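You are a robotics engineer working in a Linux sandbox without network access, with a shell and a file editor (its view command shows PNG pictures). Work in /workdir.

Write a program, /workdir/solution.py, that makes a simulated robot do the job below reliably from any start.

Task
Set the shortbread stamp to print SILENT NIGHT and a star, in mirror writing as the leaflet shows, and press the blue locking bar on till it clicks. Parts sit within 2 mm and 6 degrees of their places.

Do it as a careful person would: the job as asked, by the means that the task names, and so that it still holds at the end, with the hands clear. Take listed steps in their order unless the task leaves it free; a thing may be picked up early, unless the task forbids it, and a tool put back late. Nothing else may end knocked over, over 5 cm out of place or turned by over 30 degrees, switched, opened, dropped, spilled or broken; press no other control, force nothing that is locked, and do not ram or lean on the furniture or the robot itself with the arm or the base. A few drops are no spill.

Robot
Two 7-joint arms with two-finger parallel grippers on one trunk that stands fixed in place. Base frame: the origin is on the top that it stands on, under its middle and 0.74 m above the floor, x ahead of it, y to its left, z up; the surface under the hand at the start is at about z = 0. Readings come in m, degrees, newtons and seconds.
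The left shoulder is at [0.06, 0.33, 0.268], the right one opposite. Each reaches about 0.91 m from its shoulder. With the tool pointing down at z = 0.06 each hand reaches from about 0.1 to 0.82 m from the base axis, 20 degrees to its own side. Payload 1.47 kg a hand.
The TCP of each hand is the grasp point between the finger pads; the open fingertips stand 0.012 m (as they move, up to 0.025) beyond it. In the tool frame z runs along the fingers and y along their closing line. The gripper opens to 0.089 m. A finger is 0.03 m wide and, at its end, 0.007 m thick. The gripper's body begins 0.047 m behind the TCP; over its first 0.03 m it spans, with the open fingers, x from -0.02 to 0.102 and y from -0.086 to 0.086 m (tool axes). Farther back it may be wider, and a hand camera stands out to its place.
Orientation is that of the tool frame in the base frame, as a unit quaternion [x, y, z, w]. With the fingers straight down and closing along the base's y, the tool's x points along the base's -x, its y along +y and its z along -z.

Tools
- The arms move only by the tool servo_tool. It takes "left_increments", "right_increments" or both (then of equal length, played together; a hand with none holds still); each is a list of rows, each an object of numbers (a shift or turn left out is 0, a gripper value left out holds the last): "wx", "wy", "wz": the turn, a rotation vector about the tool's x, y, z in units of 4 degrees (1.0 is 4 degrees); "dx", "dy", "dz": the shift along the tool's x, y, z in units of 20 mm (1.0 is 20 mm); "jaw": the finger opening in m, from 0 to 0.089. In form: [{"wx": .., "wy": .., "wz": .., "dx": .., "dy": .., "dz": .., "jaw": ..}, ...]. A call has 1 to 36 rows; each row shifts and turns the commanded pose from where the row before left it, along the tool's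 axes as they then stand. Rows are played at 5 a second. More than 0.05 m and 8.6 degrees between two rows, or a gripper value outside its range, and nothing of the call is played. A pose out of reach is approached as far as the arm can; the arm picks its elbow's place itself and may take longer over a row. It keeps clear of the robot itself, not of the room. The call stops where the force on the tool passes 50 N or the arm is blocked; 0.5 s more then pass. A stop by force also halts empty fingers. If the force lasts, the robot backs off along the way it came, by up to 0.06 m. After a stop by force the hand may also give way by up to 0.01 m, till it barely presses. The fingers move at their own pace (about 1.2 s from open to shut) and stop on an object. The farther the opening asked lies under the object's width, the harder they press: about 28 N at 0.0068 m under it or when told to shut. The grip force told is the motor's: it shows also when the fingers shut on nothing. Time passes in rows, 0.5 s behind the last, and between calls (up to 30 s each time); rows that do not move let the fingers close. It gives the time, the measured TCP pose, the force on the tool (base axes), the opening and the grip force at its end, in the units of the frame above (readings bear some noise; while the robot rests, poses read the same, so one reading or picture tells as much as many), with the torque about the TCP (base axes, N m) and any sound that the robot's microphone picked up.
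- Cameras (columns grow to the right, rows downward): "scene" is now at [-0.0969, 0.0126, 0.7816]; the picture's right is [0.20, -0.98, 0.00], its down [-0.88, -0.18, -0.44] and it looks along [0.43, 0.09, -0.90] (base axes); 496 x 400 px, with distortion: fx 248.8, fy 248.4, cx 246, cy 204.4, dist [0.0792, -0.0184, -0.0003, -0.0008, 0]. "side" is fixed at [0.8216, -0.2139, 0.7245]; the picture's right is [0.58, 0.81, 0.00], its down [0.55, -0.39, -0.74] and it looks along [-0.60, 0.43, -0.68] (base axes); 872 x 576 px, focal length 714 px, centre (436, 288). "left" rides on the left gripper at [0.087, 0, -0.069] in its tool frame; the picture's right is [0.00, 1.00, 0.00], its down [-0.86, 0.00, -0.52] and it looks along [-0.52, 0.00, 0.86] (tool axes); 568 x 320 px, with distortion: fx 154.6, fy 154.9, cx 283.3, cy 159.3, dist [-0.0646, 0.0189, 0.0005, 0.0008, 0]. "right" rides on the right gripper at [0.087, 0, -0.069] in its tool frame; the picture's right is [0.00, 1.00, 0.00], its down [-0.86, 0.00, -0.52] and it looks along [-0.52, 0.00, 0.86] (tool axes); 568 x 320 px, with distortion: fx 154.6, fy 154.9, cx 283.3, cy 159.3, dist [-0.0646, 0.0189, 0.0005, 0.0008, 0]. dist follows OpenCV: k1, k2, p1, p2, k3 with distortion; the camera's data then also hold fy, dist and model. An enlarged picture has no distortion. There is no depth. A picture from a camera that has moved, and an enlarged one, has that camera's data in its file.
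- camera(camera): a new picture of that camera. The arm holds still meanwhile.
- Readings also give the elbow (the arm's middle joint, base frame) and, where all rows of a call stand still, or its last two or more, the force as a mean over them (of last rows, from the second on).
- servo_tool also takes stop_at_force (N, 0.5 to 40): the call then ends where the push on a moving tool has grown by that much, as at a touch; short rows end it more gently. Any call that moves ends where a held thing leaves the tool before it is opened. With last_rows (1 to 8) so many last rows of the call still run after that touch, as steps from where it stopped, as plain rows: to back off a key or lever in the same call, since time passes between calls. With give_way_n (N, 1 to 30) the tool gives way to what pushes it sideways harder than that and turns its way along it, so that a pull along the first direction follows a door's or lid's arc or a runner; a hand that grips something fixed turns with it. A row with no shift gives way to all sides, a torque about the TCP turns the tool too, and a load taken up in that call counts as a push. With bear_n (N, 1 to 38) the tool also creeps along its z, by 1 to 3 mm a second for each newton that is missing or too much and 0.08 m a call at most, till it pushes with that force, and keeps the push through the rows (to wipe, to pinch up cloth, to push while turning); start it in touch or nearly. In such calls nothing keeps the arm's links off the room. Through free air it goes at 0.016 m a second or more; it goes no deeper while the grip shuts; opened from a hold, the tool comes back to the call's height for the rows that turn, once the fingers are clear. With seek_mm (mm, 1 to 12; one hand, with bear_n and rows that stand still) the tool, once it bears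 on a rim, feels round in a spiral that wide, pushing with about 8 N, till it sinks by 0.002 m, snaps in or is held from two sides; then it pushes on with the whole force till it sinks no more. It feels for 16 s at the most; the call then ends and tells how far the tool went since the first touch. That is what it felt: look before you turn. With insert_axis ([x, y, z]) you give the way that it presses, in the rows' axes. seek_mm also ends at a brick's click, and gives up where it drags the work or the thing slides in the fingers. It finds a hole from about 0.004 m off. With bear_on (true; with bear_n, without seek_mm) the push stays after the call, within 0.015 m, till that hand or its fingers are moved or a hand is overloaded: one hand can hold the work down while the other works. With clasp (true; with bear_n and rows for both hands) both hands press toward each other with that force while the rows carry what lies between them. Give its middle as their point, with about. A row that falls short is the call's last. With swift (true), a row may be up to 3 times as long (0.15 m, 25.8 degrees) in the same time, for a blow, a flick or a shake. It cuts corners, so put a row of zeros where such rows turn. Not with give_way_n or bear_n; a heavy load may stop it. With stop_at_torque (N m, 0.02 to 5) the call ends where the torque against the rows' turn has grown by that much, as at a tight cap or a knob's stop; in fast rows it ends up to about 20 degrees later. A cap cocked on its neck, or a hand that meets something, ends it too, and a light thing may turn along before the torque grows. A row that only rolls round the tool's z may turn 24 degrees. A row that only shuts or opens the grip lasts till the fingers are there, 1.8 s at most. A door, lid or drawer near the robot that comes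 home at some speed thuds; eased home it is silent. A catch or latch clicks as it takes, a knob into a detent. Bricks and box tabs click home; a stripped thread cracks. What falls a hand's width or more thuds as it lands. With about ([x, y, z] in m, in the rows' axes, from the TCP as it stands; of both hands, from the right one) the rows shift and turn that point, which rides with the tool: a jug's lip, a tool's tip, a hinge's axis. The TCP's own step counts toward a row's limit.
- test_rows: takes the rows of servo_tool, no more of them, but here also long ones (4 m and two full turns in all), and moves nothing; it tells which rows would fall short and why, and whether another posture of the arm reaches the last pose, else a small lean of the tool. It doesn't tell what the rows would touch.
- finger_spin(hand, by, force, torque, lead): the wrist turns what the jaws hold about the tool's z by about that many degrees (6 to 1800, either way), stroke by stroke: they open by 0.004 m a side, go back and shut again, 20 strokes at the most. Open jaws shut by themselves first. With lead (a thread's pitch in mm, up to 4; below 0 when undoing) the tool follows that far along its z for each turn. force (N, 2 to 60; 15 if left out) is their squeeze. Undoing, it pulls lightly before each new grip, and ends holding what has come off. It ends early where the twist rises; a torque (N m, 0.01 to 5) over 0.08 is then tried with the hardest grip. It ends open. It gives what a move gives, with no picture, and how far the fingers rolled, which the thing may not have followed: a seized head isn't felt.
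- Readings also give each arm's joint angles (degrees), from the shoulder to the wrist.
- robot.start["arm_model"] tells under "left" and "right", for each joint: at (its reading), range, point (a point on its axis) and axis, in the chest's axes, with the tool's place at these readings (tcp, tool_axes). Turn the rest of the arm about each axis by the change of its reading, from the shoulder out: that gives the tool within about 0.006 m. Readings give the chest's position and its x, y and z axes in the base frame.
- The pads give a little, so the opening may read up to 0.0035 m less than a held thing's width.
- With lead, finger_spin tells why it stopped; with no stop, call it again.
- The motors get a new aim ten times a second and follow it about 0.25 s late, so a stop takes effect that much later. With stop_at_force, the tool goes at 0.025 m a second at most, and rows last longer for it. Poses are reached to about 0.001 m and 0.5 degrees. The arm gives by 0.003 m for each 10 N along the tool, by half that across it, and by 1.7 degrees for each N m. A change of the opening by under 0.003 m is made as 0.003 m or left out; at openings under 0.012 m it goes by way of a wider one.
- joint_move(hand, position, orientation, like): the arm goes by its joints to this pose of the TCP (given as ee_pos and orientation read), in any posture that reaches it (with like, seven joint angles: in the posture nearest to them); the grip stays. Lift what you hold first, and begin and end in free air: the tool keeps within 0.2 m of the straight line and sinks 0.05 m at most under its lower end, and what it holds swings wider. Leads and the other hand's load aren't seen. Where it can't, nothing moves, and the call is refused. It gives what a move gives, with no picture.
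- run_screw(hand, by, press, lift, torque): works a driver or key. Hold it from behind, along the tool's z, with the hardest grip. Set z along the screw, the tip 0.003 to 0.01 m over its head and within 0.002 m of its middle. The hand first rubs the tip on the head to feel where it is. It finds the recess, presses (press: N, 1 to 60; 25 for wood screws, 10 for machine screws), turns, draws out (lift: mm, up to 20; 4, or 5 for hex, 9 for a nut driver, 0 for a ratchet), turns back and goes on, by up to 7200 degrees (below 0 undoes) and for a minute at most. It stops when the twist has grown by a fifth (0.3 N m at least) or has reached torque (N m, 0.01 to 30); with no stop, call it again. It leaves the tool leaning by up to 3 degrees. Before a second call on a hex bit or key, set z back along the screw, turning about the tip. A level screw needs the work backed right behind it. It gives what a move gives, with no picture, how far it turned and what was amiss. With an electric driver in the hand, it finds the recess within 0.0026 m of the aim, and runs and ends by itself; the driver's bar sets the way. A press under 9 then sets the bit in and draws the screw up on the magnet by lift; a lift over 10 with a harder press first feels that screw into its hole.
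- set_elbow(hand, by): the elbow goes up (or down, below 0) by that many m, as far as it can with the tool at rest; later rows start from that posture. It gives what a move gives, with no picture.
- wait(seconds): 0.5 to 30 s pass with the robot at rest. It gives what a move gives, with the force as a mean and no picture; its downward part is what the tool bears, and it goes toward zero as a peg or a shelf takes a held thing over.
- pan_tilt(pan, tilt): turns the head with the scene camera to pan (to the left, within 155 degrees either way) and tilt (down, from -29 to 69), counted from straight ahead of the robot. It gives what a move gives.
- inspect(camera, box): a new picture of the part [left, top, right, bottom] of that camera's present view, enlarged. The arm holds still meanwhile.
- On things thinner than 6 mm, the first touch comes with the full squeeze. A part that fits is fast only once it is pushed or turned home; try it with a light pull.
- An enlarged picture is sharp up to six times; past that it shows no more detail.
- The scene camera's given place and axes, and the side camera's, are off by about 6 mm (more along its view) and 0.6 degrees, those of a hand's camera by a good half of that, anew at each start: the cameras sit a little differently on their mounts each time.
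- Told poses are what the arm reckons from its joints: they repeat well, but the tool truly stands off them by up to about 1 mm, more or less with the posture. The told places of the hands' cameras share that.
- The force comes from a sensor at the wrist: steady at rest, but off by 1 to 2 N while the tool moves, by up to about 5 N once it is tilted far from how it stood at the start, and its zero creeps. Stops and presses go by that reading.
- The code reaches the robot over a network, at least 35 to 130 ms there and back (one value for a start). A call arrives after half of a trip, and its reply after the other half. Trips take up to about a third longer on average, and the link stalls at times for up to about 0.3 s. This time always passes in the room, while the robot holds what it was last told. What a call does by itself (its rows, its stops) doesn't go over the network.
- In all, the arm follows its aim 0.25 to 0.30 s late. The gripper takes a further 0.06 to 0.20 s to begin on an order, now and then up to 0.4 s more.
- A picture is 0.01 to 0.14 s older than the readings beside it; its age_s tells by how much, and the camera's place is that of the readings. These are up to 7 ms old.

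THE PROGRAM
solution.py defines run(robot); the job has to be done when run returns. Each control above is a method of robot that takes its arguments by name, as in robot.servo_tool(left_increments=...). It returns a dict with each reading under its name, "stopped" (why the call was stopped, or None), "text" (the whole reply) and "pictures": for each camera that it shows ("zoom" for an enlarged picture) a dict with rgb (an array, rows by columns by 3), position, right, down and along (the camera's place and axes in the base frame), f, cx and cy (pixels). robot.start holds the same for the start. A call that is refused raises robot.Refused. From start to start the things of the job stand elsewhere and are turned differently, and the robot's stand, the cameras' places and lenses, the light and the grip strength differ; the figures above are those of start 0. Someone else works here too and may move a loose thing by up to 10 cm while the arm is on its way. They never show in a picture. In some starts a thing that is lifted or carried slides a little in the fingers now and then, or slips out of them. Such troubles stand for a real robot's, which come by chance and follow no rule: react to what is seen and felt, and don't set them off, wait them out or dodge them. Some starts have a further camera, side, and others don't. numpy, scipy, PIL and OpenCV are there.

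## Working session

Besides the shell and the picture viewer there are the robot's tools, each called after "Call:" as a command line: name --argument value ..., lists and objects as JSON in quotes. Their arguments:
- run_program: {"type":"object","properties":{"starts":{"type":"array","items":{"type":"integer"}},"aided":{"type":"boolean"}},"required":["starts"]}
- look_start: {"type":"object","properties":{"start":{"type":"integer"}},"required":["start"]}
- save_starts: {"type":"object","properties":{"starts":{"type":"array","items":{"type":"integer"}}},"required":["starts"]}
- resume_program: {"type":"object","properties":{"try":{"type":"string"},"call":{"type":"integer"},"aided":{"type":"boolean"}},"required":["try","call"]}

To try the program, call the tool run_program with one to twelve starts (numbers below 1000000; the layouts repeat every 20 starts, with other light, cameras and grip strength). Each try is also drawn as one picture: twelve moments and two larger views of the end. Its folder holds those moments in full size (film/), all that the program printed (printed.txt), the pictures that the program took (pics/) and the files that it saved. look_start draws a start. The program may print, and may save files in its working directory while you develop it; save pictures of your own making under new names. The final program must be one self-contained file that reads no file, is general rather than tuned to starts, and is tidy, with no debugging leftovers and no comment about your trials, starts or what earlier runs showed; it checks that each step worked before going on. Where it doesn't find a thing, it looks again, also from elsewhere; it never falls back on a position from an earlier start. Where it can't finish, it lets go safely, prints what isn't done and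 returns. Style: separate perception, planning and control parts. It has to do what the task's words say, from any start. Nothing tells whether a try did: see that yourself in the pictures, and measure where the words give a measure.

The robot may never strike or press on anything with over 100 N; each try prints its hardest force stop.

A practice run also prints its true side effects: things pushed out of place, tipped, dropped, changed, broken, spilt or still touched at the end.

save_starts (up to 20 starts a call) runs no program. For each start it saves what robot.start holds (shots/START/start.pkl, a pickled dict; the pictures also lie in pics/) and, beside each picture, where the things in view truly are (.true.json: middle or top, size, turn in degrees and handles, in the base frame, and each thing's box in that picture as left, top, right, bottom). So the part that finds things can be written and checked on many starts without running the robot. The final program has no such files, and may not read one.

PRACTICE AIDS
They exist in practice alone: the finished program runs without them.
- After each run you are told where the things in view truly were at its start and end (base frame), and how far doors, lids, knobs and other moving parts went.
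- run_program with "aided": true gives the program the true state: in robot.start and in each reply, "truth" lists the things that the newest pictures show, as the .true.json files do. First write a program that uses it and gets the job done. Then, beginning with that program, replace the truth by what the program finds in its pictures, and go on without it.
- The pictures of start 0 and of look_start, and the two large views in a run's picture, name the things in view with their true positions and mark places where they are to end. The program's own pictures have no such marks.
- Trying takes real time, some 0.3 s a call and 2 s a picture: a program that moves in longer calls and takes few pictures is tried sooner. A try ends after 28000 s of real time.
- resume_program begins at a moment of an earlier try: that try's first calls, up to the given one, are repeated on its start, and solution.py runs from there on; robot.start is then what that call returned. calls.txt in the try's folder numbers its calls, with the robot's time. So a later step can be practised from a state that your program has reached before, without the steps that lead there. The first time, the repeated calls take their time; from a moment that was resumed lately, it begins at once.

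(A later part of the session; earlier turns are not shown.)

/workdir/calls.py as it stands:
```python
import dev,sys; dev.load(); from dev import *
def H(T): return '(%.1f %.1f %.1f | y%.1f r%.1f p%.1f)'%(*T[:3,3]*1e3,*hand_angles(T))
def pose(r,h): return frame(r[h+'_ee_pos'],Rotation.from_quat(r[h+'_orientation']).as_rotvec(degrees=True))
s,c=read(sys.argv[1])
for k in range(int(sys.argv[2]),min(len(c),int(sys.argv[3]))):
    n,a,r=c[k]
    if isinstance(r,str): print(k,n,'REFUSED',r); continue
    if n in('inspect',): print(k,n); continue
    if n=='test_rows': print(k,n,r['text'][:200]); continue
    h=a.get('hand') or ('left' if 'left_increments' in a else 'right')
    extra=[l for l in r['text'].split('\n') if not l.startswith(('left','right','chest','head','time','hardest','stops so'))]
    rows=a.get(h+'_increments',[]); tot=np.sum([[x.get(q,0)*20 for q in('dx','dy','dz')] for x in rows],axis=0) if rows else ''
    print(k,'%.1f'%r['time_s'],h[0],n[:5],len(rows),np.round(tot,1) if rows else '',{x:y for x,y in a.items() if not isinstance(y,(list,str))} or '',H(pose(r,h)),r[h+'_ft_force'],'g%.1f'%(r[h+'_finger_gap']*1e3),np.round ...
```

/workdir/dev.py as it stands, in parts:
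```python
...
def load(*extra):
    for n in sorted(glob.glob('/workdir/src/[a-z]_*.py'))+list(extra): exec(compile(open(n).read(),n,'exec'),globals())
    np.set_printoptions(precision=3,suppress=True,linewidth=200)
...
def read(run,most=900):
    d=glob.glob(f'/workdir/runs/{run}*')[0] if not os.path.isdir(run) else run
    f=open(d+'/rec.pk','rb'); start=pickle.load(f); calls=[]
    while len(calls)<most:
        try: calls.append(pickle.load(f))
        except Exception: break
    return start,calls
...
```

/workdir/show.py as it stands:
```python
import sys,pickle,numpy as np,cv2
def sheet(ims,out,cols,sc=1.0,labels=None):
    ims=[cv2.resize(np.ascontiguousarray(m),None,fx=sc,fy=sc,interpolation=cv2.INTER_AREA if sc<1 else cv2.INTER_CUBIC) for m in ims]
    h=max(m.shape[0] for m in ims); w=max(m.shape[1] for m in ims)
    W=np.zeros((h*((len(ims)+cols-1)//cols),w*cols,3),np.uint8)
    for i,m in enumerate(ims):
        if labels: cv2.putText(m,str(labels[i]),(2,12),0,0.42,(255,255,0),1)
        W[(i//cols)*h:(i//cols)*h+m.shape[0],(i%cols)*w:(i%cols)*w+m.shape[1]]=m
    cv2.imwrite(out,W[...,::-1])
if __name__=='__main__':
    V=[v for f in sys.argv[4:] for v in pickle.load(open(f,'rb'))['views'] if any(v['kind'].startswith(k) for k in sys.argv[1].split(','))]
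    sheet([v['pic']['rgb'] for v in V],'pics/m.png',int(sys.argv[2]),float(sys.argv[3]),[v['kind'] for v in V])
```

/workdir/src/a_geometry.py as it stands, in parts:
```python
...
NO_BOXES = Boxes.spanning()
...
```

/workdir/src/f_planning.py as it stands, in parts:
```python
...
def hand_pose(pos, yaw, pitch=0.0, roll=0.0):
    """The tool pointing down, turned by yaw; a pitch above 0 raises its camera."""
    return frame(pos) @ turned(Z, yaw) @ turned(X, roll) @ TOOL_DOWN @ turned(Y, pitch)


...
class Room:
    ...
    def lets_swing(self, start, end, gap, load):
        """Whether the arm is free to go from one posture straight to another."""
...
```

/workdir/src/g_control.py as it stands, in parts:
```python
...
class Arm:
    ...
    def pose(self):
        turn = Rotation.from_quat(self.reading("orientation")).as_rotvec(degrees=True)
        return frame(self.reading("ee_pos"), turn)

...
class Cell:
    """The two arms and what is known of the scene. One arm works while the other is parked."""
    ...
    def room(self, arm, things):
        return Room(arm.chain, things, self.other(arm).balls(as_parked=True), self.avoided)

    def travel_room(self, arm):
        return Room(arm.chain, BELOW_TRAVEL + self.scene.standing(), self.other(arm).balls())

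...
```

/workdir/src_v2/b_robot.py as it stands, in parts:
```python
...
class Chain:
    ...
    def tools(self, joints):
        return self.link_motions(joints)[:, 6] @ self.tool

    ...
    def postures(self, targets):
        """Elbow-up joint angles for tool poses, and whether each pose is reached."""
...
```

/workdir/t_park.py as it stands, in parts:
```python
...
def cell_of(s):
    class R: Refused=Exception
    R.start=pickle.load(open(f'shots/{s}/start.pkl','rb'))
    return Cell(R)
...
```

```bash
cd /workdir && cat src/a_geometry.py && cat src/g_control.py && cat t_park.py
```

```text
import copy
import functools
import heapq
import itertools
import re
from dataclasses import dataclass, field, replace

import cv2
import numpy as np
from scipy import sparse
from scipy.optimize import least_squares
from scipy.spatial.transform import Rotation

# =============================================================================
# Geometry
# =============================================================================

MM = 0.001
X, Y, Z = np.eye(3)


def frame(pos=(0, 0, 0), rotvec_deg=(0, 0, 0)):
    """A pose as a 4 x 4 matrix."""
    pose = np.eye(4)
    pose[:3, :3] = Rotation.from_rotvec(np.asarray(rotvec_deg, float), degrees=True).as_matrix()
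    pose[:3, 3] = pos
    return pose


def turned(axis, degrees):
    return frame(rotvec_deg=axis * degrees)


def from_axes(x, y, z, pos):
    pose = np.eye(4)
    pose[:3] = np.column_stack([x, y, z, pos])
    return pose


def inverse(pose):
    return np.linalg.inv(pose)


def apply(pose, points):
    return np.asarray(points) @ pose[:3, :3].T + pose[:3, 3]


def unit(v):
    return v / np.maximum(np.linalg.norm(v, axis=-1, keepdims=True), 1e-12)


def rotvec(pose):
    """The turn of a pose as a rotation vector in degrees."""
    return Rotation.from_matrix(pose[:3, :3]).as_rotvec(degrees=True)


def wrap(degrees):
    return (degrees + 180.0) % 360.0 - 180.0


def tilt_of(pose):
    """Degrees between a pose's z axis and straight up."""
    return float(np.degrees(np.arccos(np.clip(pose[2, 2], -1, 1))))


def heading_of(pose):
    return float(np.degrees(np.arctan2(pose[1, 0], pose[0, 0])))


def distance(a, b):
    return float(np.linalg.norm(a[:3, 3] - b[:3, 3]))


def is_near(point, others, reach):
    return any(np.linalg.norm(point - other) < reach for other in others)


def angle_between(a, b):
    return float(np.linalg.norm(rotvec(inverse(a) @ b)))


def shifted(pose, by):
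    return frame(by) @ pose


def swing(a, b):
    """The shortest turn that takes direction a to direction b."""
    axis = np.cross(a, b)
    return turned(unit(axis), np.degrees(np.arctan2(np.linalg.norm(axis), a @ b)))


def levelled(pose, z):
    """The upright pose at height z with this pose's place and heading."""
    return frame([*pose[:2, 3], z]) @ turned(Z, heading_of(pose))


@dataclass
class Boxes:
    """Boxes, each with a pose at its middle and three half sizes."""
    poses: np.ndarray
    halves: np.ndarray

    @staticmethod
    def spanning(*corner_pairs):
        low, high = np.array(corner_pairs, float).reshape(-1, 2, 3).transpose(1, 0, 2)
        poses = np.tile(np.eye(4), (len(low), 1, 1))
        poses[:, :3, 3] = (low + high) / 2
        return Boxes(poses, np.abs(high - low) / 2)

    def __add__(self, other):
        return Boxes(np.concatenate([self.poses, other.poses]),
                     np.concatenate([self.halves, other.halves]))

    def at(self, pose):
        return Boxes(pose @ self.poses, self.halves)

    def grown(self, margin):
        return Boxes(self.poses, self.halves + margin)

    def corners(self):
        signs = np.array(list(itertools.product((-1, 1), repeat=3)))
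        offsets = (signs * self.halves[:, None]) @ self.poses[:, :3, :3].transpose(0, 2, 1)
        return (offsets + self.poses[:, None, :3, 3]).reshape(-1, 3)

    def lowest(self):
        return self.corners()[:, 2].min()

    def local(self, points):
        """Points (n, 3) in the axes of every box: (boxes, n, 3)."""
        return (points[None] - self.poses[:, None, :3, 3]) @ self.poses[:, :3, :3]

    def distance_to(self, points):
        """Signed distance from each point to the nearest box."""
        over = np.abs(self.local(points)) - self.halves[:, None]
        outside = np.linalg.norm(np.maximum(over, 0), axis=2)
        return (outside + np.minimum(over.max(axis=2), 0)).min(axis=0, initial=np.inf)

    def hide(self, eye, points):
        """Which points are hidden from the eye by a box."""
        start = self.local(eye[None])
        along = self.local(points) - start
        along[np.abs(along) < 1e-12] = 1e-12
        a, b = (-self.halves[:, None] - start) / along, (self.halves[:, None] - start) / along
        enter, leave = np.minimum(a, b).max(axis=2), np.maximum(a, b).min(axis=2)
        return ((enter < leave) & (enter < 1) & (leave > 0)).any(axis=0)

    def gap_to(self, other, enough=0.05):
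        """A lower bound on the gap between two sets of boxes (negative: overlap)."""
        offset = other.poses[None, :, :3, 3] - self.poses[:, None, :3, 3]
        reach = (np.linalg.norm(self.halves, axis=1)[:, None]
                 + np.linalg.norm(other.halves, axis=1)[None])
        i, j = np.nonzero(np.linalg.norm(offset, axis=2) - reach < enough)
        if not len(i):
            return enough
        a, b = self.poses[i, :3, :3], other.poses[j, :3, :3]
        rows_a, rows_b = a.transpose(0, 2, 1), b.transpose(0, 2, 1)
        crossed = unit(np.cross(rows_a[:, :, None], rows_b[:, None]).reshape(-1, 9, 3))
        axes = np.concatenate([rows_a, rows_b, crossed], axis=1)
        gaps = (np.abs(axes @ offset[i, j][:, :, None])
                - np.abs(axes @ a) @ self.halves[i][:, :, None]
                - np.abs(axes @ b) @ other.halves[j][:, :, None])[:, :, 0]
        gaps[np.linalg.norm(axes, axis=2) < 0.5] = -np.inf
        return min(enough, float(gaps.max(axis=1).min()))


NO_BOXES = Boxes.spanning()


def block(width, depth, low, high):
    """The corner pair of a box that is centred on the z axis; sizes in mm."""
    return np.array([[-width / 2, -depth / 2, low], [width / 2, depth / 2, high]]) * MM


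# =============================================================================
# Control: the arms
# =============================================================================

class Trouble(Exception):
    """A step did not work out."""


class Link:
    """Calls the robot and keeps its latest readings."""

    def __init__(self, robot):
        self.robot, self.readings = robot, dict(robot.start)

    def call(self, control, **arguments):
        try:
            reply = getattr(self.robot, control)(**arguments)
        except self.robot.Refused as refusal:
            raise Trouble(f"{control} was refused: {refusal}") from refusal
        self.readings.update(reply)
        return reply

    def heard_click(self):
        return bool(re.search(r"heard:.*(snap|click)", self.readings["text"]))


def increments(start, poses):
    rows = []
    for before, after in zip([start] + poses, poses):
        step = inverse(before) @ after
        values = np.concatenate([step[:3, 3] / 0.02, rotvec(step) / 4.0])
        rows.append(dict(zip(("dx", "dy", "dz", "wx", "wy", "wz"), map(float, values))))
    return rows


@dataclass
class Load:
    """A part between the fingers: its shape, its pose in the tool's axes, and how it was taken."""
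    shape: Shape
    held: np.ndarray
    grip: Grip
    origin: np.ndarray


class Arm:
    """One arm with its gripper and its hand camera."""

    def __init__(self, link, name):
        self.link, self.name = link, name
        start = link.robot.start
        chest = from_axes(*np.array(start["chest axes"], float), start["chest position"])
        self.chain = Chain(start["arm_model"][name], chest)
        self.side = np.sign(self.chain.shoulder[1])
        self.lens = start["pictures"][name]
        self.mount_error, self.white, self.calibrated = np.eye(4), 1.0, False
        self.aim, self.load = self.pose, None

    def reading(self, key):
        return np.array(self.link.readings[f"{self.name}_{key}"], float)

    @property
    def pose(self):
        turn = Rotation.from_quat(self.reading("orientation")).as_rotvec(degrees=True)
        return frame(self.reading("ee_pos"), turn)

    @property
    def gap(self):
        return float(self.reading("finger_gap"))

    @property
    def joints(self):
        return self.reading("joint angles")

    @property
    def yaw(self):
        return hand_angles(self.aim)[0]

    @property
    def holding(self):
        return self.load is not None and self.gap > 5 * MM

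    @property
    def load_boxes(self):
        return self.load.shape.solid.at(self.load.held) if self.load else NO_BOXES

    @property
    def parked(self):
        return distance(self.pose, parking_pose(self.side)) < 0.01

    def balls(self, as_parked=False):
        """Balls that cover this arm and its hand, as they stand or as they would when parked."""
        pose, joints = self.pose, self.joints[None]
        if as_parked:
            pose = parking_pose(self.side)
            joints = self.chain.postures([pose])[0]
        hand = apply(pose, [(0, 0, -0.11), (0, 0.04, -0.05), (0, -0.04, -0.05), (0, 0, -0.01), (0.09, 0, -0.08)])
        return np.vstack([self.chain.column, self.chain.balls(joints)[0],
                          np.column_stack([hand, np.full(len(hand), 0.06)])])

    def reaches(self, end):
        """Asks the robot whether the arm can go straight to this pose."""
        rows = increments(self.aim, sweep(self.aim, end, shift=0.03))
        return "fall short" not in self.link.call("test_rows", **{f"{self.name}_increments": rows})["text"]

    def swing_to(self, pose, posture):
        """Goes to a pose by the joints; False if the robot will not."""
        try:
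            reply = self.link.call("joint_move", hand=self.name, position=pose[:3, 3].tolist(), like=posture.tolist(),
                                   orientation=Rotation.from_matrix(pose[:3, :3]).as_quat().tolist())
        except Trouble:
            return False
        self.aim = pose
        self.check_arrival(pose, reply["stopped"])
        return True

    def check_arrival(self, pose, stopped):
        if stopped or distance(self.pose, pose) > 0.01:
            self.aim = self.pose
            raise Trouble(f"the {self.name} arm did not get through: {stopped or 'it fell short'}")

    def play(self, poses, jaw=None, **options):
        """Moves through the poses, one row each; returns why it stopped early, or None."""
        for first in range(0, len(poses), 36):
            part = poses[first:first + 36]
            rows = increments(self.aim, part)
            if jaw is not None:
                rows = [dict(row, jaw=float(jaw)) for row in rows]
            stopped = self.link.call("servo_tool", **{f"{self.name}_increments": rows}, **options)["stopped"]
            if stopped or "bear_n" in options:
                self.aim = self.pose
            else:
                miss = inverse(part[-1]) @ self.pose
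                self.aim = part[-1] @ frame(miss[:3, 3] / 2, rotvec(miss) / 2)
            if stopped:
                return stopped
        return None

    def follow(self, poses):
        """Moves through free air and comes to rest at the last pose."""
        stopped = self.play(poses + poses[-1:])
        if not stopped and distance(self.pose, poses[-1]) > 5 * MM:
            self.aim = self.pose
            stopped = self.play(sweep(self.aim, poses[-1], 0.01) + poses[-1:])
        self.check_arrival(poses[-1], stopped)

    def move(self, end, shift=ROW_SHIFT):
        self.follow(sweep(self.aim, end, shift))

    def feel_toward(self, end, shift, force):
        """Moves slowly till the end or a touch; returns how far short it stopped."""
        self.play(sweep(self.aim, end, shift=shift) + [end], stop_at_force=force)
        return distance(self.pose, end)

    def set_jaw(self, gap):
        self.play([self.aim], gap)

    def sight_lines(self, points):
        """Points of the room in the camera's picture plane at unit depth."""
        seen = apply(inverse(self.pose @ CAMERA_IN_TOOL @ self.mount_error), points)
        return seen[..., :2] / np.maximum(seen[..., 2:], 0.02)

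    def half_field(self, zoom):
        return np.array(self.lens["rgb"].shape[1::-1]) / (2 * zoom * self.lens["f"])

    def enlarge(self, middle, zoom, blockers):
        """An enlarged picture from the hand camera around a point of its picture plane."""
        lens, box = self.lens, []
        k1, k2 = lens.get("dist", (0, 0))[:2]
        middle = np.clip(middle, -self.half_field(1) + self.half_field(zoom), self.half_field(1) - self.half_field(zoom))
        for corner in (middle - self.half_field(zoom), middle + self.half_field(zoom)):
            r2 = min(corner @ corner, 3.0)
            pixel = np.array([lens["cx"], lens["cy"]]) + lens["f"] * corner * (1 + k1 * r2 + k2 * r2 ** 2)
            box += [int(round(v)) for v in np.clip(pixel, 0, lens["rgb"].shape[1::-1])]
        picture = self.link.call("inspect", camera=self.name, box=box)["pictures"]["zoom"]
        view = View(picture, self.mount_error, self.white)
        view.blockers = finger_boxes(self.gap - MM).at(self.pose) + blockers
        return view

    def snap(self, target, zoom, blockers=NO_BOXES):
        return self.enlarge(self.sight_lines(target), zoom, blockers + self.load_boxes.at(self.pose))

    def snap_load(self, zoom):
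        return self.enlarge(self.sight_lines(apply(self.pose @ self.load.held, TILE_MIDDLE)), zoom, NO_BOXES)

    def cover(self, points, zoom):
        """Overlapping enlarged pictures that together show these points of the room."""
        lines, half = np.clip(self.sight_lines(points), -self.half_field(1), self.half_field(1)), self.half_field(zoom)
        low, high = lines.min(axis=0), lines.max(axis=0)
        counts = np.ceil((high - low) / (1.8 * half)).astype(int)
        middles = [a + (b - a) * (np.arange(n) + 0.5) / n for a, b, n in zip(low, high, counts)]
        return [self.enlarge(np.array(middle), zoom, ROBOT_FEET) for middle in itertools.product(*middles)]


class Cell:
    """The two arms and what is known of the scene. One arm works while the other is parked."""

    def __init__(self, robot):
        self.link = Link(robot)
        self.arms = [Arm(self.link, name) for name in ("right", "left")]
        self.scene = Scene()
        self.avoided = []

    def other(self, arm):
        return self.arms[arm is self.arms[0]]

    def arms_for(self, point):
        """Both arms, the one that is better placed for this point first."""
        return sorted(self.arms, key=lambda arm: self.effort(arm, point))

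    @staticmethod
    def effort(arm, point):
        return abs(point[1] - 0.25 * arm.side) + 0.25 * arm.parked

    def room(self, arm, things):
        return Room(arm.chain, things, self.other(arm).balls(as_parked=True), self.avoided)

    def travel_room(self, arm):
        return Room(arm.chain, BELOW_TRAVEL + self.scene.standing(), self.other(arm).balls())

    def _go(self, arm, goals, jaw):
        room = self.travel_room(arm)
        roomy = (goal for goal in goals if room.admits([goal], jaw or arm.gap, arm.load_boxes))
        if not any(self._swing(arm, room, goal) for goal in itertools.islice(roomy, 4)):
            return False
        if jaw and abs(arm.gap - jaw) > 2 * MM:
            arm.set_jaw(jaw)
        return True

    @staticmethod
    def _swing(arm, room, goal):
        def gets_to(pose, posture):
            if arm.swing_to(pose, posture):
                return True
            straight = room.admits(sweep(arm.aim, pose), arm.gap, arm.load_boxes) and arm.reaches(pose)
            if straight:
                arm.move(pose)
            return straight

        stops, barred = list(stops_between(arm.aim, goal, arm.chain.shoulder)), []
        while len(barred) < 10 and (route := room.route(arm.joints, goal, stops, arm.gap, arm.load_boxes, barred)):
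            refused = next((pose for pose, posture in route if not gets_to(pose, posture)), None)
            if refused is None or refused is goal and not arm.load:
                return refused is None
            barred.append((arm.aim, refused))
        return False

    def park(self, arm):
        def gets_there():
            return self._go(arm, [parking_pose(arm.side)], SETTING_GRIPS[0].opening)

        return arm.parked or gets_there() or self.draw_back(arm) and gets_there()

    def draw_back(self, arm):
        """Draws a hand that is too far out to swing straight toward the robot; says whether it could."""
        end, room = shifted(arm.aim, (ROOMY_X - arm.aim[0, 3]) * X), self.travel_room(arm)
        free = all(room.for_hand(pose, arm.gap, arm.load_boxes) >= min(0, room.for_hand(arm.aim, arm.gap) - MM)
                   for pose in sweep(arm.aim, end, 0.01))
        if arm.aim[0, 3] < ROOMY_X + 0.01 or not (free and arm.reaches(end)):
            return False
        arm.move(end, 0.02)
        return True

    def park_both(self):
        first, second = self.arms
        return all([self.park(first) or self.park(second) and self.park(first), self.park(second)])

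    def travel(self, arm, goals, jaw=None):
        """Takes the arm to the first of these tool poses that it can get to; says whether it could."""
        return self.park(self.other(arm)) and self._go(arm, goals, jaw)
import dev; dev.load(); from dev import *
def cell_of(s):
    class R: Refused=Exception
    R.start=pickle.load(open(f'shots/{s}/start.pkl','rb'))
    return Cell(R)
if __name__=='__main__':
  for s in sorted(int(d) for d in os.listdir("shots") if int(d)>=20):
    c=cell_of(s); out=[]
    for arm in c.arms:
        room=Room(arm.chain,BELOW_TRAVEL+c.scene.standing(),c.other(arm).balls())
        goal=parking_pose(arm.side)
        r=room.route(arm.joints,goal,list(stops_between(arm.aim,goal,arm.chain.shoulder)),arm.gap,NO_BOXES,[])
        out.append('%s %s j3 %4.0f links %5.0f hand %4.0f %s'%(arm.name[0],np.round(arm.pose[:3,3]*1e3),arm.joints[2],room.for_links(arm.joints[None])[0]*1e3,room.for_hand(arm.pose,arm.gap)*1e3,None if r is None else len(r)))
    print(s,' | '.join(out))
```

```bash
cd /workdir && cat src/h_looking.py src/i_handling.py src/j_job.py && cat dev.py
```

```text
# =============================================================================
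# Control: looking round
# =============================================================================

FARTHEST_ACROSS = -0.04


class Scout:
    """Moves the hand cameras about and keeps the scene up to date."""

    def __init__(self, cell):
        self.cell, self.scene = cell, cell.scene
        self.side_steps = itertools.cycle((0.09, 0.05, 0.115))

    def survey(self):
        """Finds everything on the table anew, each time from other places."""
        scene, aside, stations = self.scene, next(self.side_steps), []
        if not any(arm.parked for arm in self.cell.arms):
            self.cell.park_both()
        arms = sorted(self.cell.arms, key=lambda arm: arm.parked)
        if scene.plate is None or not self.review():
            self.search_plate(arms)
            if scene.filled and not self.review():
                raise Trouble("the plate could not be made out")
        for arm in arms:
            if not arm.calibrated:
                self.calibrate(arm)
            stations.append(self.overview(arm, aside))
        board = find_board(stations)
        if board is None:
            raise Trouble("the board was not found")
        scene.board, scene.leaflet = board, find_leaflet(stations, board)
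        scene.bar = find_bar(stations, scene)
        scene.tiles, doubtful, scene.clutter = find_tiles(stations, scene)
        doubtful.sort(key=lambda spot: self.cell.effort(arms[1], spot))
        scene.clutter += clutter_at([spot for spot in doubtful if not self.examine(spot)], scene)

    def search_plate(self, arms):
        for out, arm in itertools.product((FARTHEST_ACROSS, 0.2), arms):
            if self.cell.travel(arm, overview_points(out * arm.side, arm.side), SETTING_GRIPS[0].opening):
                fit = find_plate(arm.cover(work_area(out * arm.side, arm.side), 2.8), self.scene.filled, ROUGHLY_LEVEL)
                if fit:
                    self.scene.plate = levelled(fit.pose, PLATE_TOP)
                    return
        raise Trouble("the stamp plate was not found")

    def calibrate(self, arm):
        """Learns how the hand camera sits and which colour cast it has, from four views of the plate."""
        middle, sightings = self.scene.plate[:3, 3], []
        for yaw, pitch in ((-90, 0), (180, 20), (90, -5), (0, 15)):
            goals = [viewpoint(middle, 0.24, yaw * arm.side + turn, pitch, 15) for turn in (0, 20, -20, 40, -40)]
            if self.cell.travel(arm, goals):
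                view = arm.snap(middle, 2.2)
                fit = find_plate([view], self.scene.filled, FREE)
                if fit:
                    sightings.append((view.told, inverse(view.pose) @ fit.pose))
                    white = white_of(view, fit.pose)
        if len(sightings) >= 3:
            error, plate, spread = fit_mount(sightings, self.scene.plate)
            if spread < 0.8 * MM:
                arm.mount_error, arm.white, arm.calibrated, self.scene.plate = error, white, True, plate
                return
        self.scene.plate = None
        raise Trouble(f"the {arm.name} camera could not be set by the plate")

    def overview(self, arm, aside):
        """Pictures of this arm's half of the board, from one place."""
        middle = self.scene.board.poses[0] if len(self.scene.board.poses) else self.scene.plate
        y = arm.side * max(arm.side * middle[1, 3] + aside, FARTHEST_ACROSS)
        if not self.cell.travel(arm, overview_points(y, arm.side), SETTING_GRIPS[0].opening):
            raise Trouble(f"the {arm.name} arm found no place to look from")
        return arm.cover(work_area(y, arm.side), 4.3)

    def visit(self, point, goals):
        """The arm that has gone to one of these viewpoints of a point, or None."""
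        return next((arm for arm in self.cell.arms_for(point) if self.cell.travel(arm, goals(arm))), None)

    def examine(self, spot):
        """Takes close looks at a spot and adds the tile that is there to the scene; False if there is none."""
        scene, views, tile = self.scene, [], None
        while tile is None and len(views) < 3:
            arm = self.visit(spot, lambda arm: close_viewpoints(spot, arm.yaw, views))
            if arm:
                views.append(arm.snap(spot, 5, scene.board))
            if arm and len(views) == 1:
                tile = upright_tile(views, foot_under(spot, views[0], scene.level_under(spot)), 0.75)
            elif views:
                tile = study_tile(views, spot, scene)
            if not arm:
                break
        if tile and not is_near(tile.middle, [other.middle for other in scene.tiles], 0.015):
            scene.tiles.append(tile)
        return tile is not None

    def review(self):
        """Keeps as filled only the slots whose tiles are seen to sit right; False if the plate is gone."""
        scene, seated = self.scene, set()
        for side in (-90, 90):
            middle, yaw = scene.plate[:3, 3], heading_of(scene.plate) + side
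            arm = self.visit(middle, lambda arm: (viewpoint(middle, 0.23, yaw + turn, -5, 22)
                                                  for turn in (0, 20, -20, 40, -40)))
            if arm:
                views = arm.cover(Boxes.spanning(block(180, 110, 0, 17)).at(scene.plate).corners(), 3.6)
                fit = track_plate(views, scene.plate, scene.filled) or find_plate(views, scene.filled)
                if fit is None:
                    return False
                scene.plate = levelled(fit.pose, PLATE_TOP)
                seated |= {slot for slot in scene.filled - seated
                           if is_seated(views, fit.pose, slot) and reads_right(views, fit.pose, slot)}
                if seated == scene.filled:
                    break
        scene.filled = seated
        return True


# =============================================================================
# Control: taking, setting down and pressing
# =============================================================================

SEATED_WITHIN = 2.3 * MM
SEARCH_RADII = np.array([0.7, 1.2, 1.8, 2.4]) * MM
PRESS_FORCES = (12, 17, 22, 27, 32)


class Handler:
    """Works the tiles and the bar with the fingers."""

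    def __init__(self, cell):
        self.cell, self.scene = cell, cell.scene

    def hover_over(self, arm, pose, opening):
        """Goes to the hover of a tool pose; False if an empty hand can't, so that it is planned anew."""
        if self.cell.travel(arm, [hover(pose, opening, arm.load_boxes)], None if arm.load else opening):
            return True
        self.cell.avoided.append(pose)
        if arm.load:
            raise Trouble(f"the {arm.name} arm found no way for its load")
        return False

    def take_tile(self, arm, tile, grip):
        """Looks at a tile once more and picks it up; False if the grip must be planned again."""
        if not self.hover_over(arm, tile.pose @ grip.tool, grip.opening):
            return False
        found = track_tile(arm.snap(tile.middle, 5, self.scene.board), tile)
        if found is None:
            raise Trouble("a tile is not where it was")
        planned, tile.pose = tile.pose, found
        if not self.still_fits(arm, planned, tile.pose, grip, self.scene.solids(but=tile)):
            return False
        self.grasp(arm, TILE_SHAPES[tile.letter], tile.pose, grip)
        self.scene.tiles.remove(tile)
        return True

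    def take_bar(self, arm, grip):
        """Looks at the bar once more and picks it up; False if the grip must be planned again."""
        planned = self.scene.bar
        if not self.hover_over(arm, planned @ grip.tool, grip.opening):
            return False
        fit = track_bar(arm.snap(planned[:3, 3], 1.6), planned)
        if fit is None:
            raise Trouble("the bar is not where it was")
        self.scene.bar = fit.pose
        if not self.still_fits(arm, planned, fit.pose, grip, self.scene.solids(but=fit.pose)):
            return False
        self.grasp(arm, BAR, fit.pose, grip)
        self.scene.bar = None
        return True

    def still_fits(self, arm, planned, found, grip, things):
        """Whether the grip that was planned also suits the part as it is found."""
        pose = found @ grip.tool
        if distance(planned, found) > 4 * MM or angle_between(planned, found) > 8:
            return False
        if self.cell.room(arm, things).lets_in(pose, grip.opening) and arm.reaches(pose):
            return True
        self.cell.avoided.append(pose)
        return False

    def grasp(self, arm, shape, part, grip):
        pose = part @ grip.tool
        arm.move(backed(pose, 0.018))
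        if arm.feel_toward(pose, 5 * MM, 5) < 2.5 * MM:
            arm.set_jaw(0)
            if abs(arm.gap - grip.width) < 3 * MM:
                held = inverse(grip.tool)
                held[[0, 2], 3] = (inverse(arm.pose) @ part)[[0, 2], 3]
                arm.load = Load(shape, held, grip, pose)
                arm.move(raised(pose, arm.gap, arm.load_boxes))
                return
            arm.set_jaw(grip.opening)
        self.cell.avoided.append(pose)
        raise Trouble("the fingers did not get hold of the part")

    def release(self, arm):
        opening, arm.load = arm.load.grip.opening, None
        arm.set_jaw(opening)
        self.withdraw(arm)

    @staticmethod
    def withdraw(arm):
        """Draws the hand out along the fingers and up to travel height."""
        if distance(raised(arm.aim, arm.gap, arm.load_boxes), arm.aim) > 2 * MM:
            out = backed(arm.aim, 0.018)
            arm.follow(sweep(arm.aim, out, 0.009) + sweep(out, hover(arm.aim, arm.gap, arm.load_boxes), 0.02))

    def put_down(self, arm, pose):
        """Lowers the load to this tool pose, or till it touches, and lets it go."""
        self.hover_over(arm, pose, arm.load.grip.opening)
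        arm.move(backed(pose, 0.018))
        arm.feel_toward(shifted(pose, -MM * Z), 2.5 * MM, 3)
        self.release(arm)

    def sight_plate(self, view):
        """The plate's pose as this close view shows it."""
        fit = track_plate([view], self.scene.plate, self.scene.filled)
        if fit is None:
            raise Trouble("the plate is not where it was")
        self.scene.plate = levelled(fit.pose, PLATE_TOP)
        return fit.pose

    def insert(self, arm, seat, depth, zoom):
        """Brings the load over its seat in the plate, measures both there, and feels it in."""
        scene, load = self.scene, arm.load
        self.hover_over(arm, scene.plate @ seat @ inverse(load.held), load.grip.opening)
        for _ in range(3):
            if not arm.holding:
                raise Trouble("the part has slipped out of the fingers")
            held = track_held(arm.snap_load(zoom), load.shape, arm.pose, load.held)
            load.held = load.held if held is None else held
            goal = self.sight_plate(arm.snap(apply(scene.plate, 0.6 * seat[:3, 3]), 2.2)) @ seat @ inverse(load.held)
            if self.feel_in(arm, goal, depth):
                return
            self.withdraw(arm)
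        raise Trouble("the part would not go into its place")

    @staticmethod
    def feel_in(arm, goal, depth):
        """Lowers the load gently; if it lands on a rim, circles under a light push till it drops in."""
        def height():
            return arm.pose[2, 3] - goal[2, 3]

        for above in (8 * MM, 2.5 * MM):
            arm.move(shifted(goal, (depth + above) * Z), shift=8 * MM)
        arm.feel_toward(shifted(goal, -1.5 * MM * Z), MM, 2)
        for radius in SEARCH_RADII:
            if not (arm.holding and SEATED_WITHIN < height() < depth + SEATED_WITHIN):
                break
            centre = shifted(goal, height() * Z)
            angles = np.linspace(0, 2 * np.pi, 11) + radius / MM * 3
            ring = [shifted(centre, radius * np.array([np.cos(a), np.sin(a), 0])) for a in angles]
            arm.play([centre, *ring, centre, centre], bear_n=2.5)
        return arm.holding and height() <= SEATED_WITHIN

    def set_tile(self, arm, slot, seat):
        self.insert(arm, seat, POCKET_DEPTH, 6)
        self.scene.filled.add(slot)
        self.release(arm)
        view = arm.snap(apply(self.scene.plate, 0.7 * slot.mouth), 2.5)
        if not is_seated([view], self.sight_plate(view), slot):
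            raise Trouble(f"tile {slot.letter} is not seen to sit in its pocket")

    def press_bar(self, arm, seat):
        """Sets the bar on its pegs and presses, harder and harder, till it clicks."""
        self.insert(arm, seat, PEG_HEIGHT, 1.5)
        for force in PRESS_FORCES:
            arm.play([arm.aim] * 12, bear_n=force)
            if self.cell.link.heard_click():
                self.scene.locked = True
                self.release(arm)
                return
        raise Trouble("the bar did not click")

    def recover(self):
        """Brings the hands clear, and puts a part that is still held back where it was taken."""
        for arm in self.cell.arms:
            if not arm.holding:
                arm.load = None
            self.withdraw(arm)
            if arm.load:
                self.put_down(arm, arm.load.origin)

    def let_go(self):
        """Sets a part that is still held down on whatever is under it, and parks the arms."""
        for arm in self.cell.arms:
            if arm.holding:
                arm.feel_toward(shifted(arm.aim, -arm.load_boxes.at(arm.aim).lowest() * Z), 5 * MM, 3)
                self.release(arm)
            arm.load = None
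            self.withdraw(arm)
        self.cell.park_both()


# =============================================================================
# The job
# =============================================================================

MOST_FRUITLESS_ROUNDS, MOST_FRUITLESS_STEPS = 7, 12


class Job:
    """Sets the top row, then the bottom row, then locks the bar; after any trouble it looks round anew."""

    def __init__(self, robot):
        self.cell = Cell(robot)
        self.scene, self.scout, self.handler = self.cell.scene, Scout(self.cell), Handler(self.cell)

    def run(self):
        most_filled = fruitless = 0
        while not self.scene.locked and fruitless < MOST_FRUITLESS_ROUNDS:
            try:
                self.handler.recover()
                self.scout.survey()
                self.work()
            except Trouble as trouble:
                print(f"Trouble: {trouble}.")
                fruitless = 0 if len(self.scene.filled) > most_filled else fruitless + 1
                most_filled = max(most_filled, len(self.scene.filled))
        try:
            self.handler.let_go()
        except Trouble as trouble:
            print(f"The arms are not parked: {trouble}.")
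        self.report()

    def report(self):
        if self.scene.locked:
            print("The stamp is set and its bar has clicked home.")
        else:
            letters = " ".join(slot.letter for slot in self.scene.open_slots()) or "none"
            print(f"Not done: the bar is not locked. Tiles that are not set: {letters}.")

    def work(self):
        fruitless = 0
        while not self.scene.locked:
            slots = self.scene.open_slots()
            row = [slot for slot in slots if slot.row == slots[0].row]
            if not ((self.set_a_tile(row) or self.turn_a_tile(row)) if slots else self.lock_the_bar()):
                self.cell.avoided.clear()
                raise Trouble(f"no way was found to set {' '.join(s.letter for s in row) or 'the bar'}")
            fruitless = fruitless + 1 if self.scene.open_slots() == slots else 0
            if fruitless > MOST_FRUITLESS_STEPS:
                raise Trouble("the work is not getting on")

    def by_effort(self, tiles):
        """Every pairing of an arm and a tile, the handiest first."""
        return sorted(itertools.product(self.cell.arms, tiles), key=lambda pair: self.cell.effort(pair[0], pair[1].middle))

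    def set_a_tile(self, row):
        """Takes one standing tile straight to its slot in this row, if any can go that way."""
        scene = self.scene
        for arm, tile in self.by_effort([tile for tile in scene.tiles if tile.upright]):
            room = self.cell.room(arm, scene.solids(but=tile))
            for slot in row:
                if slot.letter == tile.letter and scene.is_clear(slot, but=tile):
                    move = direct_move(room, arm.aim, tile.pose, SETTING_GRIPS, scene.plate, slot.seats)
                    if move:
                        if self.handler.take_tile(arm, tile, move[0]):
                            self.handler.set_tile(arm, slot, move[1])
                        return True
        return False

    def turn_a_tile(self, row):
        """Stands up, turns or shifts one tile so that this row can go on."""
        for tiles in tiles_to_turn(self.scene, row):
            for arm, tile in self.by_effort(tiles):
                rooms = {each: self.cell.room(each, self.scene.solids(but=tile)) for each in self.cell.arms}
                next_holds = setting_holds(rooms.values(), self.scene, tile)
                move = turning_move(rooms[arm], tile, free_spots(self.scene, tile), next_holds)
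                if move:
                    grip, down = move
                    if self.handler.take_tile(arm, tile, grip):
                        self.handler.put_down(arm, down)
                        if not self.scout.examine(apply(down @ inverse(grip.tool), TILE_MIDDLE)):
                            raise Trouble("a tile is not where it was put down")
                    return True
        return False

    def lock_the_bar(self):
        scene = self.scene
        if not self.scout.review() or scene.open_slots():
            raise Trouble("the tiles are not all seen to sit right")
        if scene.bar is None:
            raise Trouble("the bar was not found")
        for arm in self.cell.arms_for(scene.bar[:3, 3]):
            room = self.cell.room(arm, scene.solids(but=scene.bar))
            move = direct_move(room, arm.aim, scene.bar, BAR_GRIPS, scene.plate, BAR_SEATS)
            if move:
                if self.handler.take_bar(arm, move[0]):
                    self.handler.press_bar(arm, move[1])
                return True
        return False


def run(robot):
    Job(robot).run()
import pickle,glob,time,sys,os
from show import sheet
def load(*extra):
    for n in sorted(glob.glob('/workdir/src/[a-z]_*.py'))+list(extra): exec(compile(open(n).read(),n,'exec'),globals())
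    np.set_printoptions(precision=3,suppress=True,linewidth=200)
def draw(view,shape,pose,sc=1,im=None,col=(255,0,0)):
    if im is None: im=cv2.resize(np.clip(view.rgb,0,255).astype('u1'),None,fx=sc,fy=sc,interpolation=cv2.INTER_CUBIC)
    _,_,px,_=visible_edges(view,shape,pose)
    for p in (px+0.5)*sc-0.5: cv2.circle(im,(int(p[0]*16),int(p[1]*16)),12,col,-1,cv2.LINE_AA,4)
    return im
def read(run,most=900):
    d=glob.glob(f'/workdir/runs/{run}*')[0] if not os.path.isdir(run) else run
    f=open(d+'/rec.pk','rb'); start=pickle.load(f); calls=[]
    while len(calls)<most:
        try: calls.append(pickle.load(f))
        except Exception: break
    return start,calls
class Diverged(BaseException): pass
class Replay:
    class Refused(Exception): pass
    def __init__(s,run,strict=False): s.start,s.calls=read(run); s.k=0; s.strict=strict
    def __getattr__(s,name):
        def call(**a):
            if s.k>=len(s.calls): raise Diverged('end')
            n,b,r=s.calls[s.k]
            if n!=name or (set(a)!=set(b)): raise Diverged(f'{s.k}: {name} vs {n}')
            s.k+=1
            if isinstance(r,str): raise s.Refused(r)
            return r
        return call
def zooms(calls): return [(k,a['camera'],r['pictures']['zoom']) for k,(n,a,r) in enumerate(calls) if n=='inspect']
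def rel(A,B): D=inverse(A)@B; return np.r_[D[:3,3]*1e3,rotvec(D)]
```

```bash
cd /workdir && time python3 t_park.py; python3 calls.py 020_start21 0 20 400; python3 - <<'E'
import dev; dev.load(); from dev import *
from t_park import cell_of
c=cell_of(21)
for a in c.arms:
    print(a.name,a.joints,a.chain.limits.tolist())
    print(np.round(a.chain.points,3),np.round(a.chain.axes,2))
E
```

```text
20 r [463.   6. 320.] j3   10 links    -5 hand   44 2 | l [392. 398. 354.] j3   22 links    16 hand   44 1
21 r [ 513. -356.  284.] j3  108 links    24 hand   21 None | l [453.  95. 269.] j3    3 links    51 hand   44 1
22 r [ 423. -268.  292.] j3  -54 links    38 hand   44 1 | l [364. 144. 327.] j3  -24 links    52 hand   44 1
23 r [453. -96. 253.] j3    4 links    65 hand   44 2 | l [407. 221. 304.] j3  -47 links    37 hand   44 1
24 r [384. -77. 326.] j3   -5 links    37 hand   44 1 | l [397. 237. 331.] j3  -46 links    24 hand   44 1
26 r [ 377. -268.  312.] j3  -42 links    51 hand   44 1 | l [383.  81. 289.] j3    1 links    63 hand   44 1
27 r [ 478. -357.  299.] j3   51 links    19 hand   44 1 | l [380.  98. 306.] j3  -11 links    53 hand   44 1
28 r [463.  -8. 302.] j3   12 links    12 hand   44 2 | l [403. 351. 283.] j3  -49 links    57 hand   44 1
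30 r [ 426. -182.  263.] j3  -51 links    64 hand   44 1 | l [439. 147. 262.] j3  -13 links    65 hand   44 1
31 r [ 436. -156.  272.] j3  -51 links    51 hand   44 1 | l [373. 274. 358.] j3  -35 links    32 hand   44 1
32 r [ 437. -153.  261.] j3  -52 links    61 hand   44 1 | l [414. 206. 306.] j3  -16 links    31 hand   44 1
34 r [463.  13. 283.] j3   13 links    29 hand   44 2 | l [372. 368. 335.] j3   22 links    41 hand   44 1
35 r [ 446. -120.  259.] j3   -8 links    64 hand   44 2 | l [400. 233. 285.] j3  -17 links    56 hand   44 1
36 r [ 425. -182.  307.] j3  -49 links    26 hand   44 1 | l [358. 157. 320.] j3  -24 links    60 hand   44 1
37 r [ 403. -227.  308.] j3  -45 links    36 hand   44 1 | l [379. 101. 358.] j3   -6 links    26 hand   44 1
38 r [ 297. -652.  284.] j3   32 links   123 hand   44 1 | l [493.  75. 273.] j3   19 links    36 hand   34 2
39 r [ 364. -145.  354.] j3  -21 links    42 hand   44 1 | l [413. 210. 286.] j3  -16 links    50 hand   44 1
45 r [ 419. -196.  307.] j3  -48 links    29 hand   44 1 | l [372. 119. 304.] j3  -22 links    59 hand   44 1
49 r [ 430. -409.  272.] j3   40 links    58 hand   44 1 | l [462. -27. 294.] j3   12 links    18 hand   44 2
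53 r [460.  50. 266.] j3    6 links    45 hand   44 2 | l [391. 456. 313.] j3   11 links    40 hand   44 1
0 test_rows every row is in reach
1 3.3 r servo 12 [202.8  -0.4   0. ]  (310.3 -355.2 283.1 | y-0.1 r-0.1 p-0.1) [0.1, 0.0, 0.1] g88.8 [-117, 69, 141, 142, -37, 100, -140] 
2 8.1 l joint 0   (279.9 529.5 249.6 | y-89.9 r-0.2 p0.0) [0.1, -0.2, 0.0] g88.8 [-42, -36, 0, 145, 0, 71, 48] 
3 9.8 l servo 1 [0. 0. 0.]  (280.2 529.5 249.6 | y-90.0 r-0.2 p0.0) [0.1, -0.1, 0.0] g28.3 [-42, -36, 0, 145, 0, 71, 48] 
right [ -86.    45.2  107.8  109.9  -42.7   88.  -149.5] [[-175.0, 175.0], [-116.0, 118.0], [-175.0, 175.0], [-3.0, 181.0], [-175.0, 175.0], [-95.0, 178.0], [-175.0, 175.0]]
[[ 0.06  -0.33   0.268]
 [ 0.06  -0.33   0.268]
 [ 0.074 -0.538  0.475]
 [ 0.123 -0.523  0.486]
 [ 0.447 -0.394  0.531]
 [ 0.447 -0.394  0.531]
 [ 0.513 -0.356  0.434]] [[ 0.    0.    1.  ]
 [ 1.    0.07  0.  ]
 [ 0.05 -0.71  0.7 ]
 [-0.35  0.65  0.68]
 [ 0.86  0.51 -0.04]
 [-0.51  0.86 -0.  ]
 [ 0.   -0.   -1.  ]]
left [  27.5   -3.7    3.3  114.3    0.2   69.3 -149.4] [[-175.0, 175.0], [-116.0, 118.0], [-175.0, 175.0], [-3.0, 181.0], [-175.0, 175.0], [-95.0, 178.0], [-175.0, 175.0]]
[[0.06  0.33  0.268]
 [0.06  0.33  0.268]
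 [0.043 0.339 0.561]
 [0.088 0.312 0.564]
 [0.387 0.134 0.516]
 [0.387 0.134 0.516]
 [0.452 0.095 0.419]] [[ 0.    0.   -1.  ]
 [ 0.46  0.89  0.  ]
 [ 0.06 -0.03 -1.  ]
 [ 0.51  0.86  0.  ]
 [-0.8   0.48  0.35]
 [ 0.51  0.86  0.  ]
 [-0.   -0.    1.  ]]
real	0m2.067s
user	0m2.168s
sys	0m0.085s
```

```bash
cd /workdir && cat > t_esc.py <<'E'
import dev; dev.load(); from dev import *
from t_park import cell_of
def cell_run(run):
    class R: Refused=Exception
    R.start=read(run,0)[0]
    return Cell(R)
for c in (cell_of(21),cell_run('020_start25')):
    a=c.arms[0]; room=c.travel_room(a)
    print(a.joints,a.pose[:3,3])
    for dz in (0,0.05,-0.05):
      for dx in (0,0.05,-0.05):
        p=hand_pose(a.pose[:3,3]+(dx,0,dz),90)
        j,ok=a.chain.postures([p])
        js=np.linspace(a.joints,j[0],40); T=a.chain.tools(js)[:,:3,3]; S=np.linspace(T[0],T[-1],40)
        print(dx,dz,ok,np.round(j[0]),'stray %.3f sink %.3f'%(np.linalg.norm(T-S,axis=1).max(),S[:,2].min()-T[:,2].min()),room.lets_swing(a.joints,j[0],a.gap,NO_BOXES))
E
python3 t_esc.py
```

```text
[ -86.    45.2  107.8  109.9  -42.7   88.  -149.5] [ 0.513 -0.356  0.283]
0 0 [ True] [ -3.  -5.   0. 113.  -0.  72.  87.] stray 0.136 sink 0.130 False
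0.05 0 [ True] [ -3.   5.   0. 102.  -0.  73.  87.] stray 0.133 sink 0.126 False
-0.05 0 [ True] [ -4. -14.   0. 123.   0.  72.  86.] stray 0.137 sink 0.131 False
0 0.05 [ True] [ -3.  -5.   0. 105.  -0.  80.  87.] stray 0.136 sink 0.110 False
0.05 0.05 [ True] [-3.  5.  0. 94. -0. 81. 87.] stray 0.132 sink 0.106 False
-0.05 0.05 [ True] [ -4. -15.   0. 115.   0.  80.  86.] stray 0.136 sink 0.112 False
0 -0.05 [ True] [ -3.  -3.   0. 120.  -0.  63.  87.] stray 0.137 sink 0.101 False
0.05 -0.05 [ True] [ -3.   6.   0. 109.  -0.  65.  87.] stray 0.133 sink 0.098 False
-0.05 -0.05 [ True] [ -4. -13.   0. 129.   0.  63.  86.] stray 0.138 sink 0.102 False
[ -84.5   32.2  101.3  112.4  -32.4   77.  -153.1] [ 0.522 -0.317  0.261]
0 0 [ True] [  2.  -2.   0. 114.   0.  68.  92.] stray 0.098 sink 0.095 False
0.05 0 [ True] [  2.   7.   0. 103.   0.  70.  92.] stray 0.091 sink 0.089 False
-0.05 0 [ True] [  2. -12.   0. 124.   0.  68.  92.] stray 0.102 sink 0.100 False
0 0.05 [ True] [  2.  -3.   0. 107.   0.  76.  92.] stray 0.098 sink 0.076 False
0.05 0.05 [ True] [ 2.  7.  0. 96.  0. 78. 92.] stray 0.092 sink 0.068 False
-0.05 0.05 [ True] [  2. -13.   0. 117.   0.  76.  92.] stray 0.103 sink 0.081 False
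0 -0.05 [ True] [  2.  -0.   0. 120.   0.  60.  92.] stray 0.097 sink 0.067 False
0.05 -0.05 [ True] [  2.   9.   0. 109.   0.  62.  92.] stray 0.090 sink 0.061 False
-0.05 -0.05 [ True] [  2. -10.   0. 130.   0.  59.  92.] stray 0.102 sink 0.071 False
```

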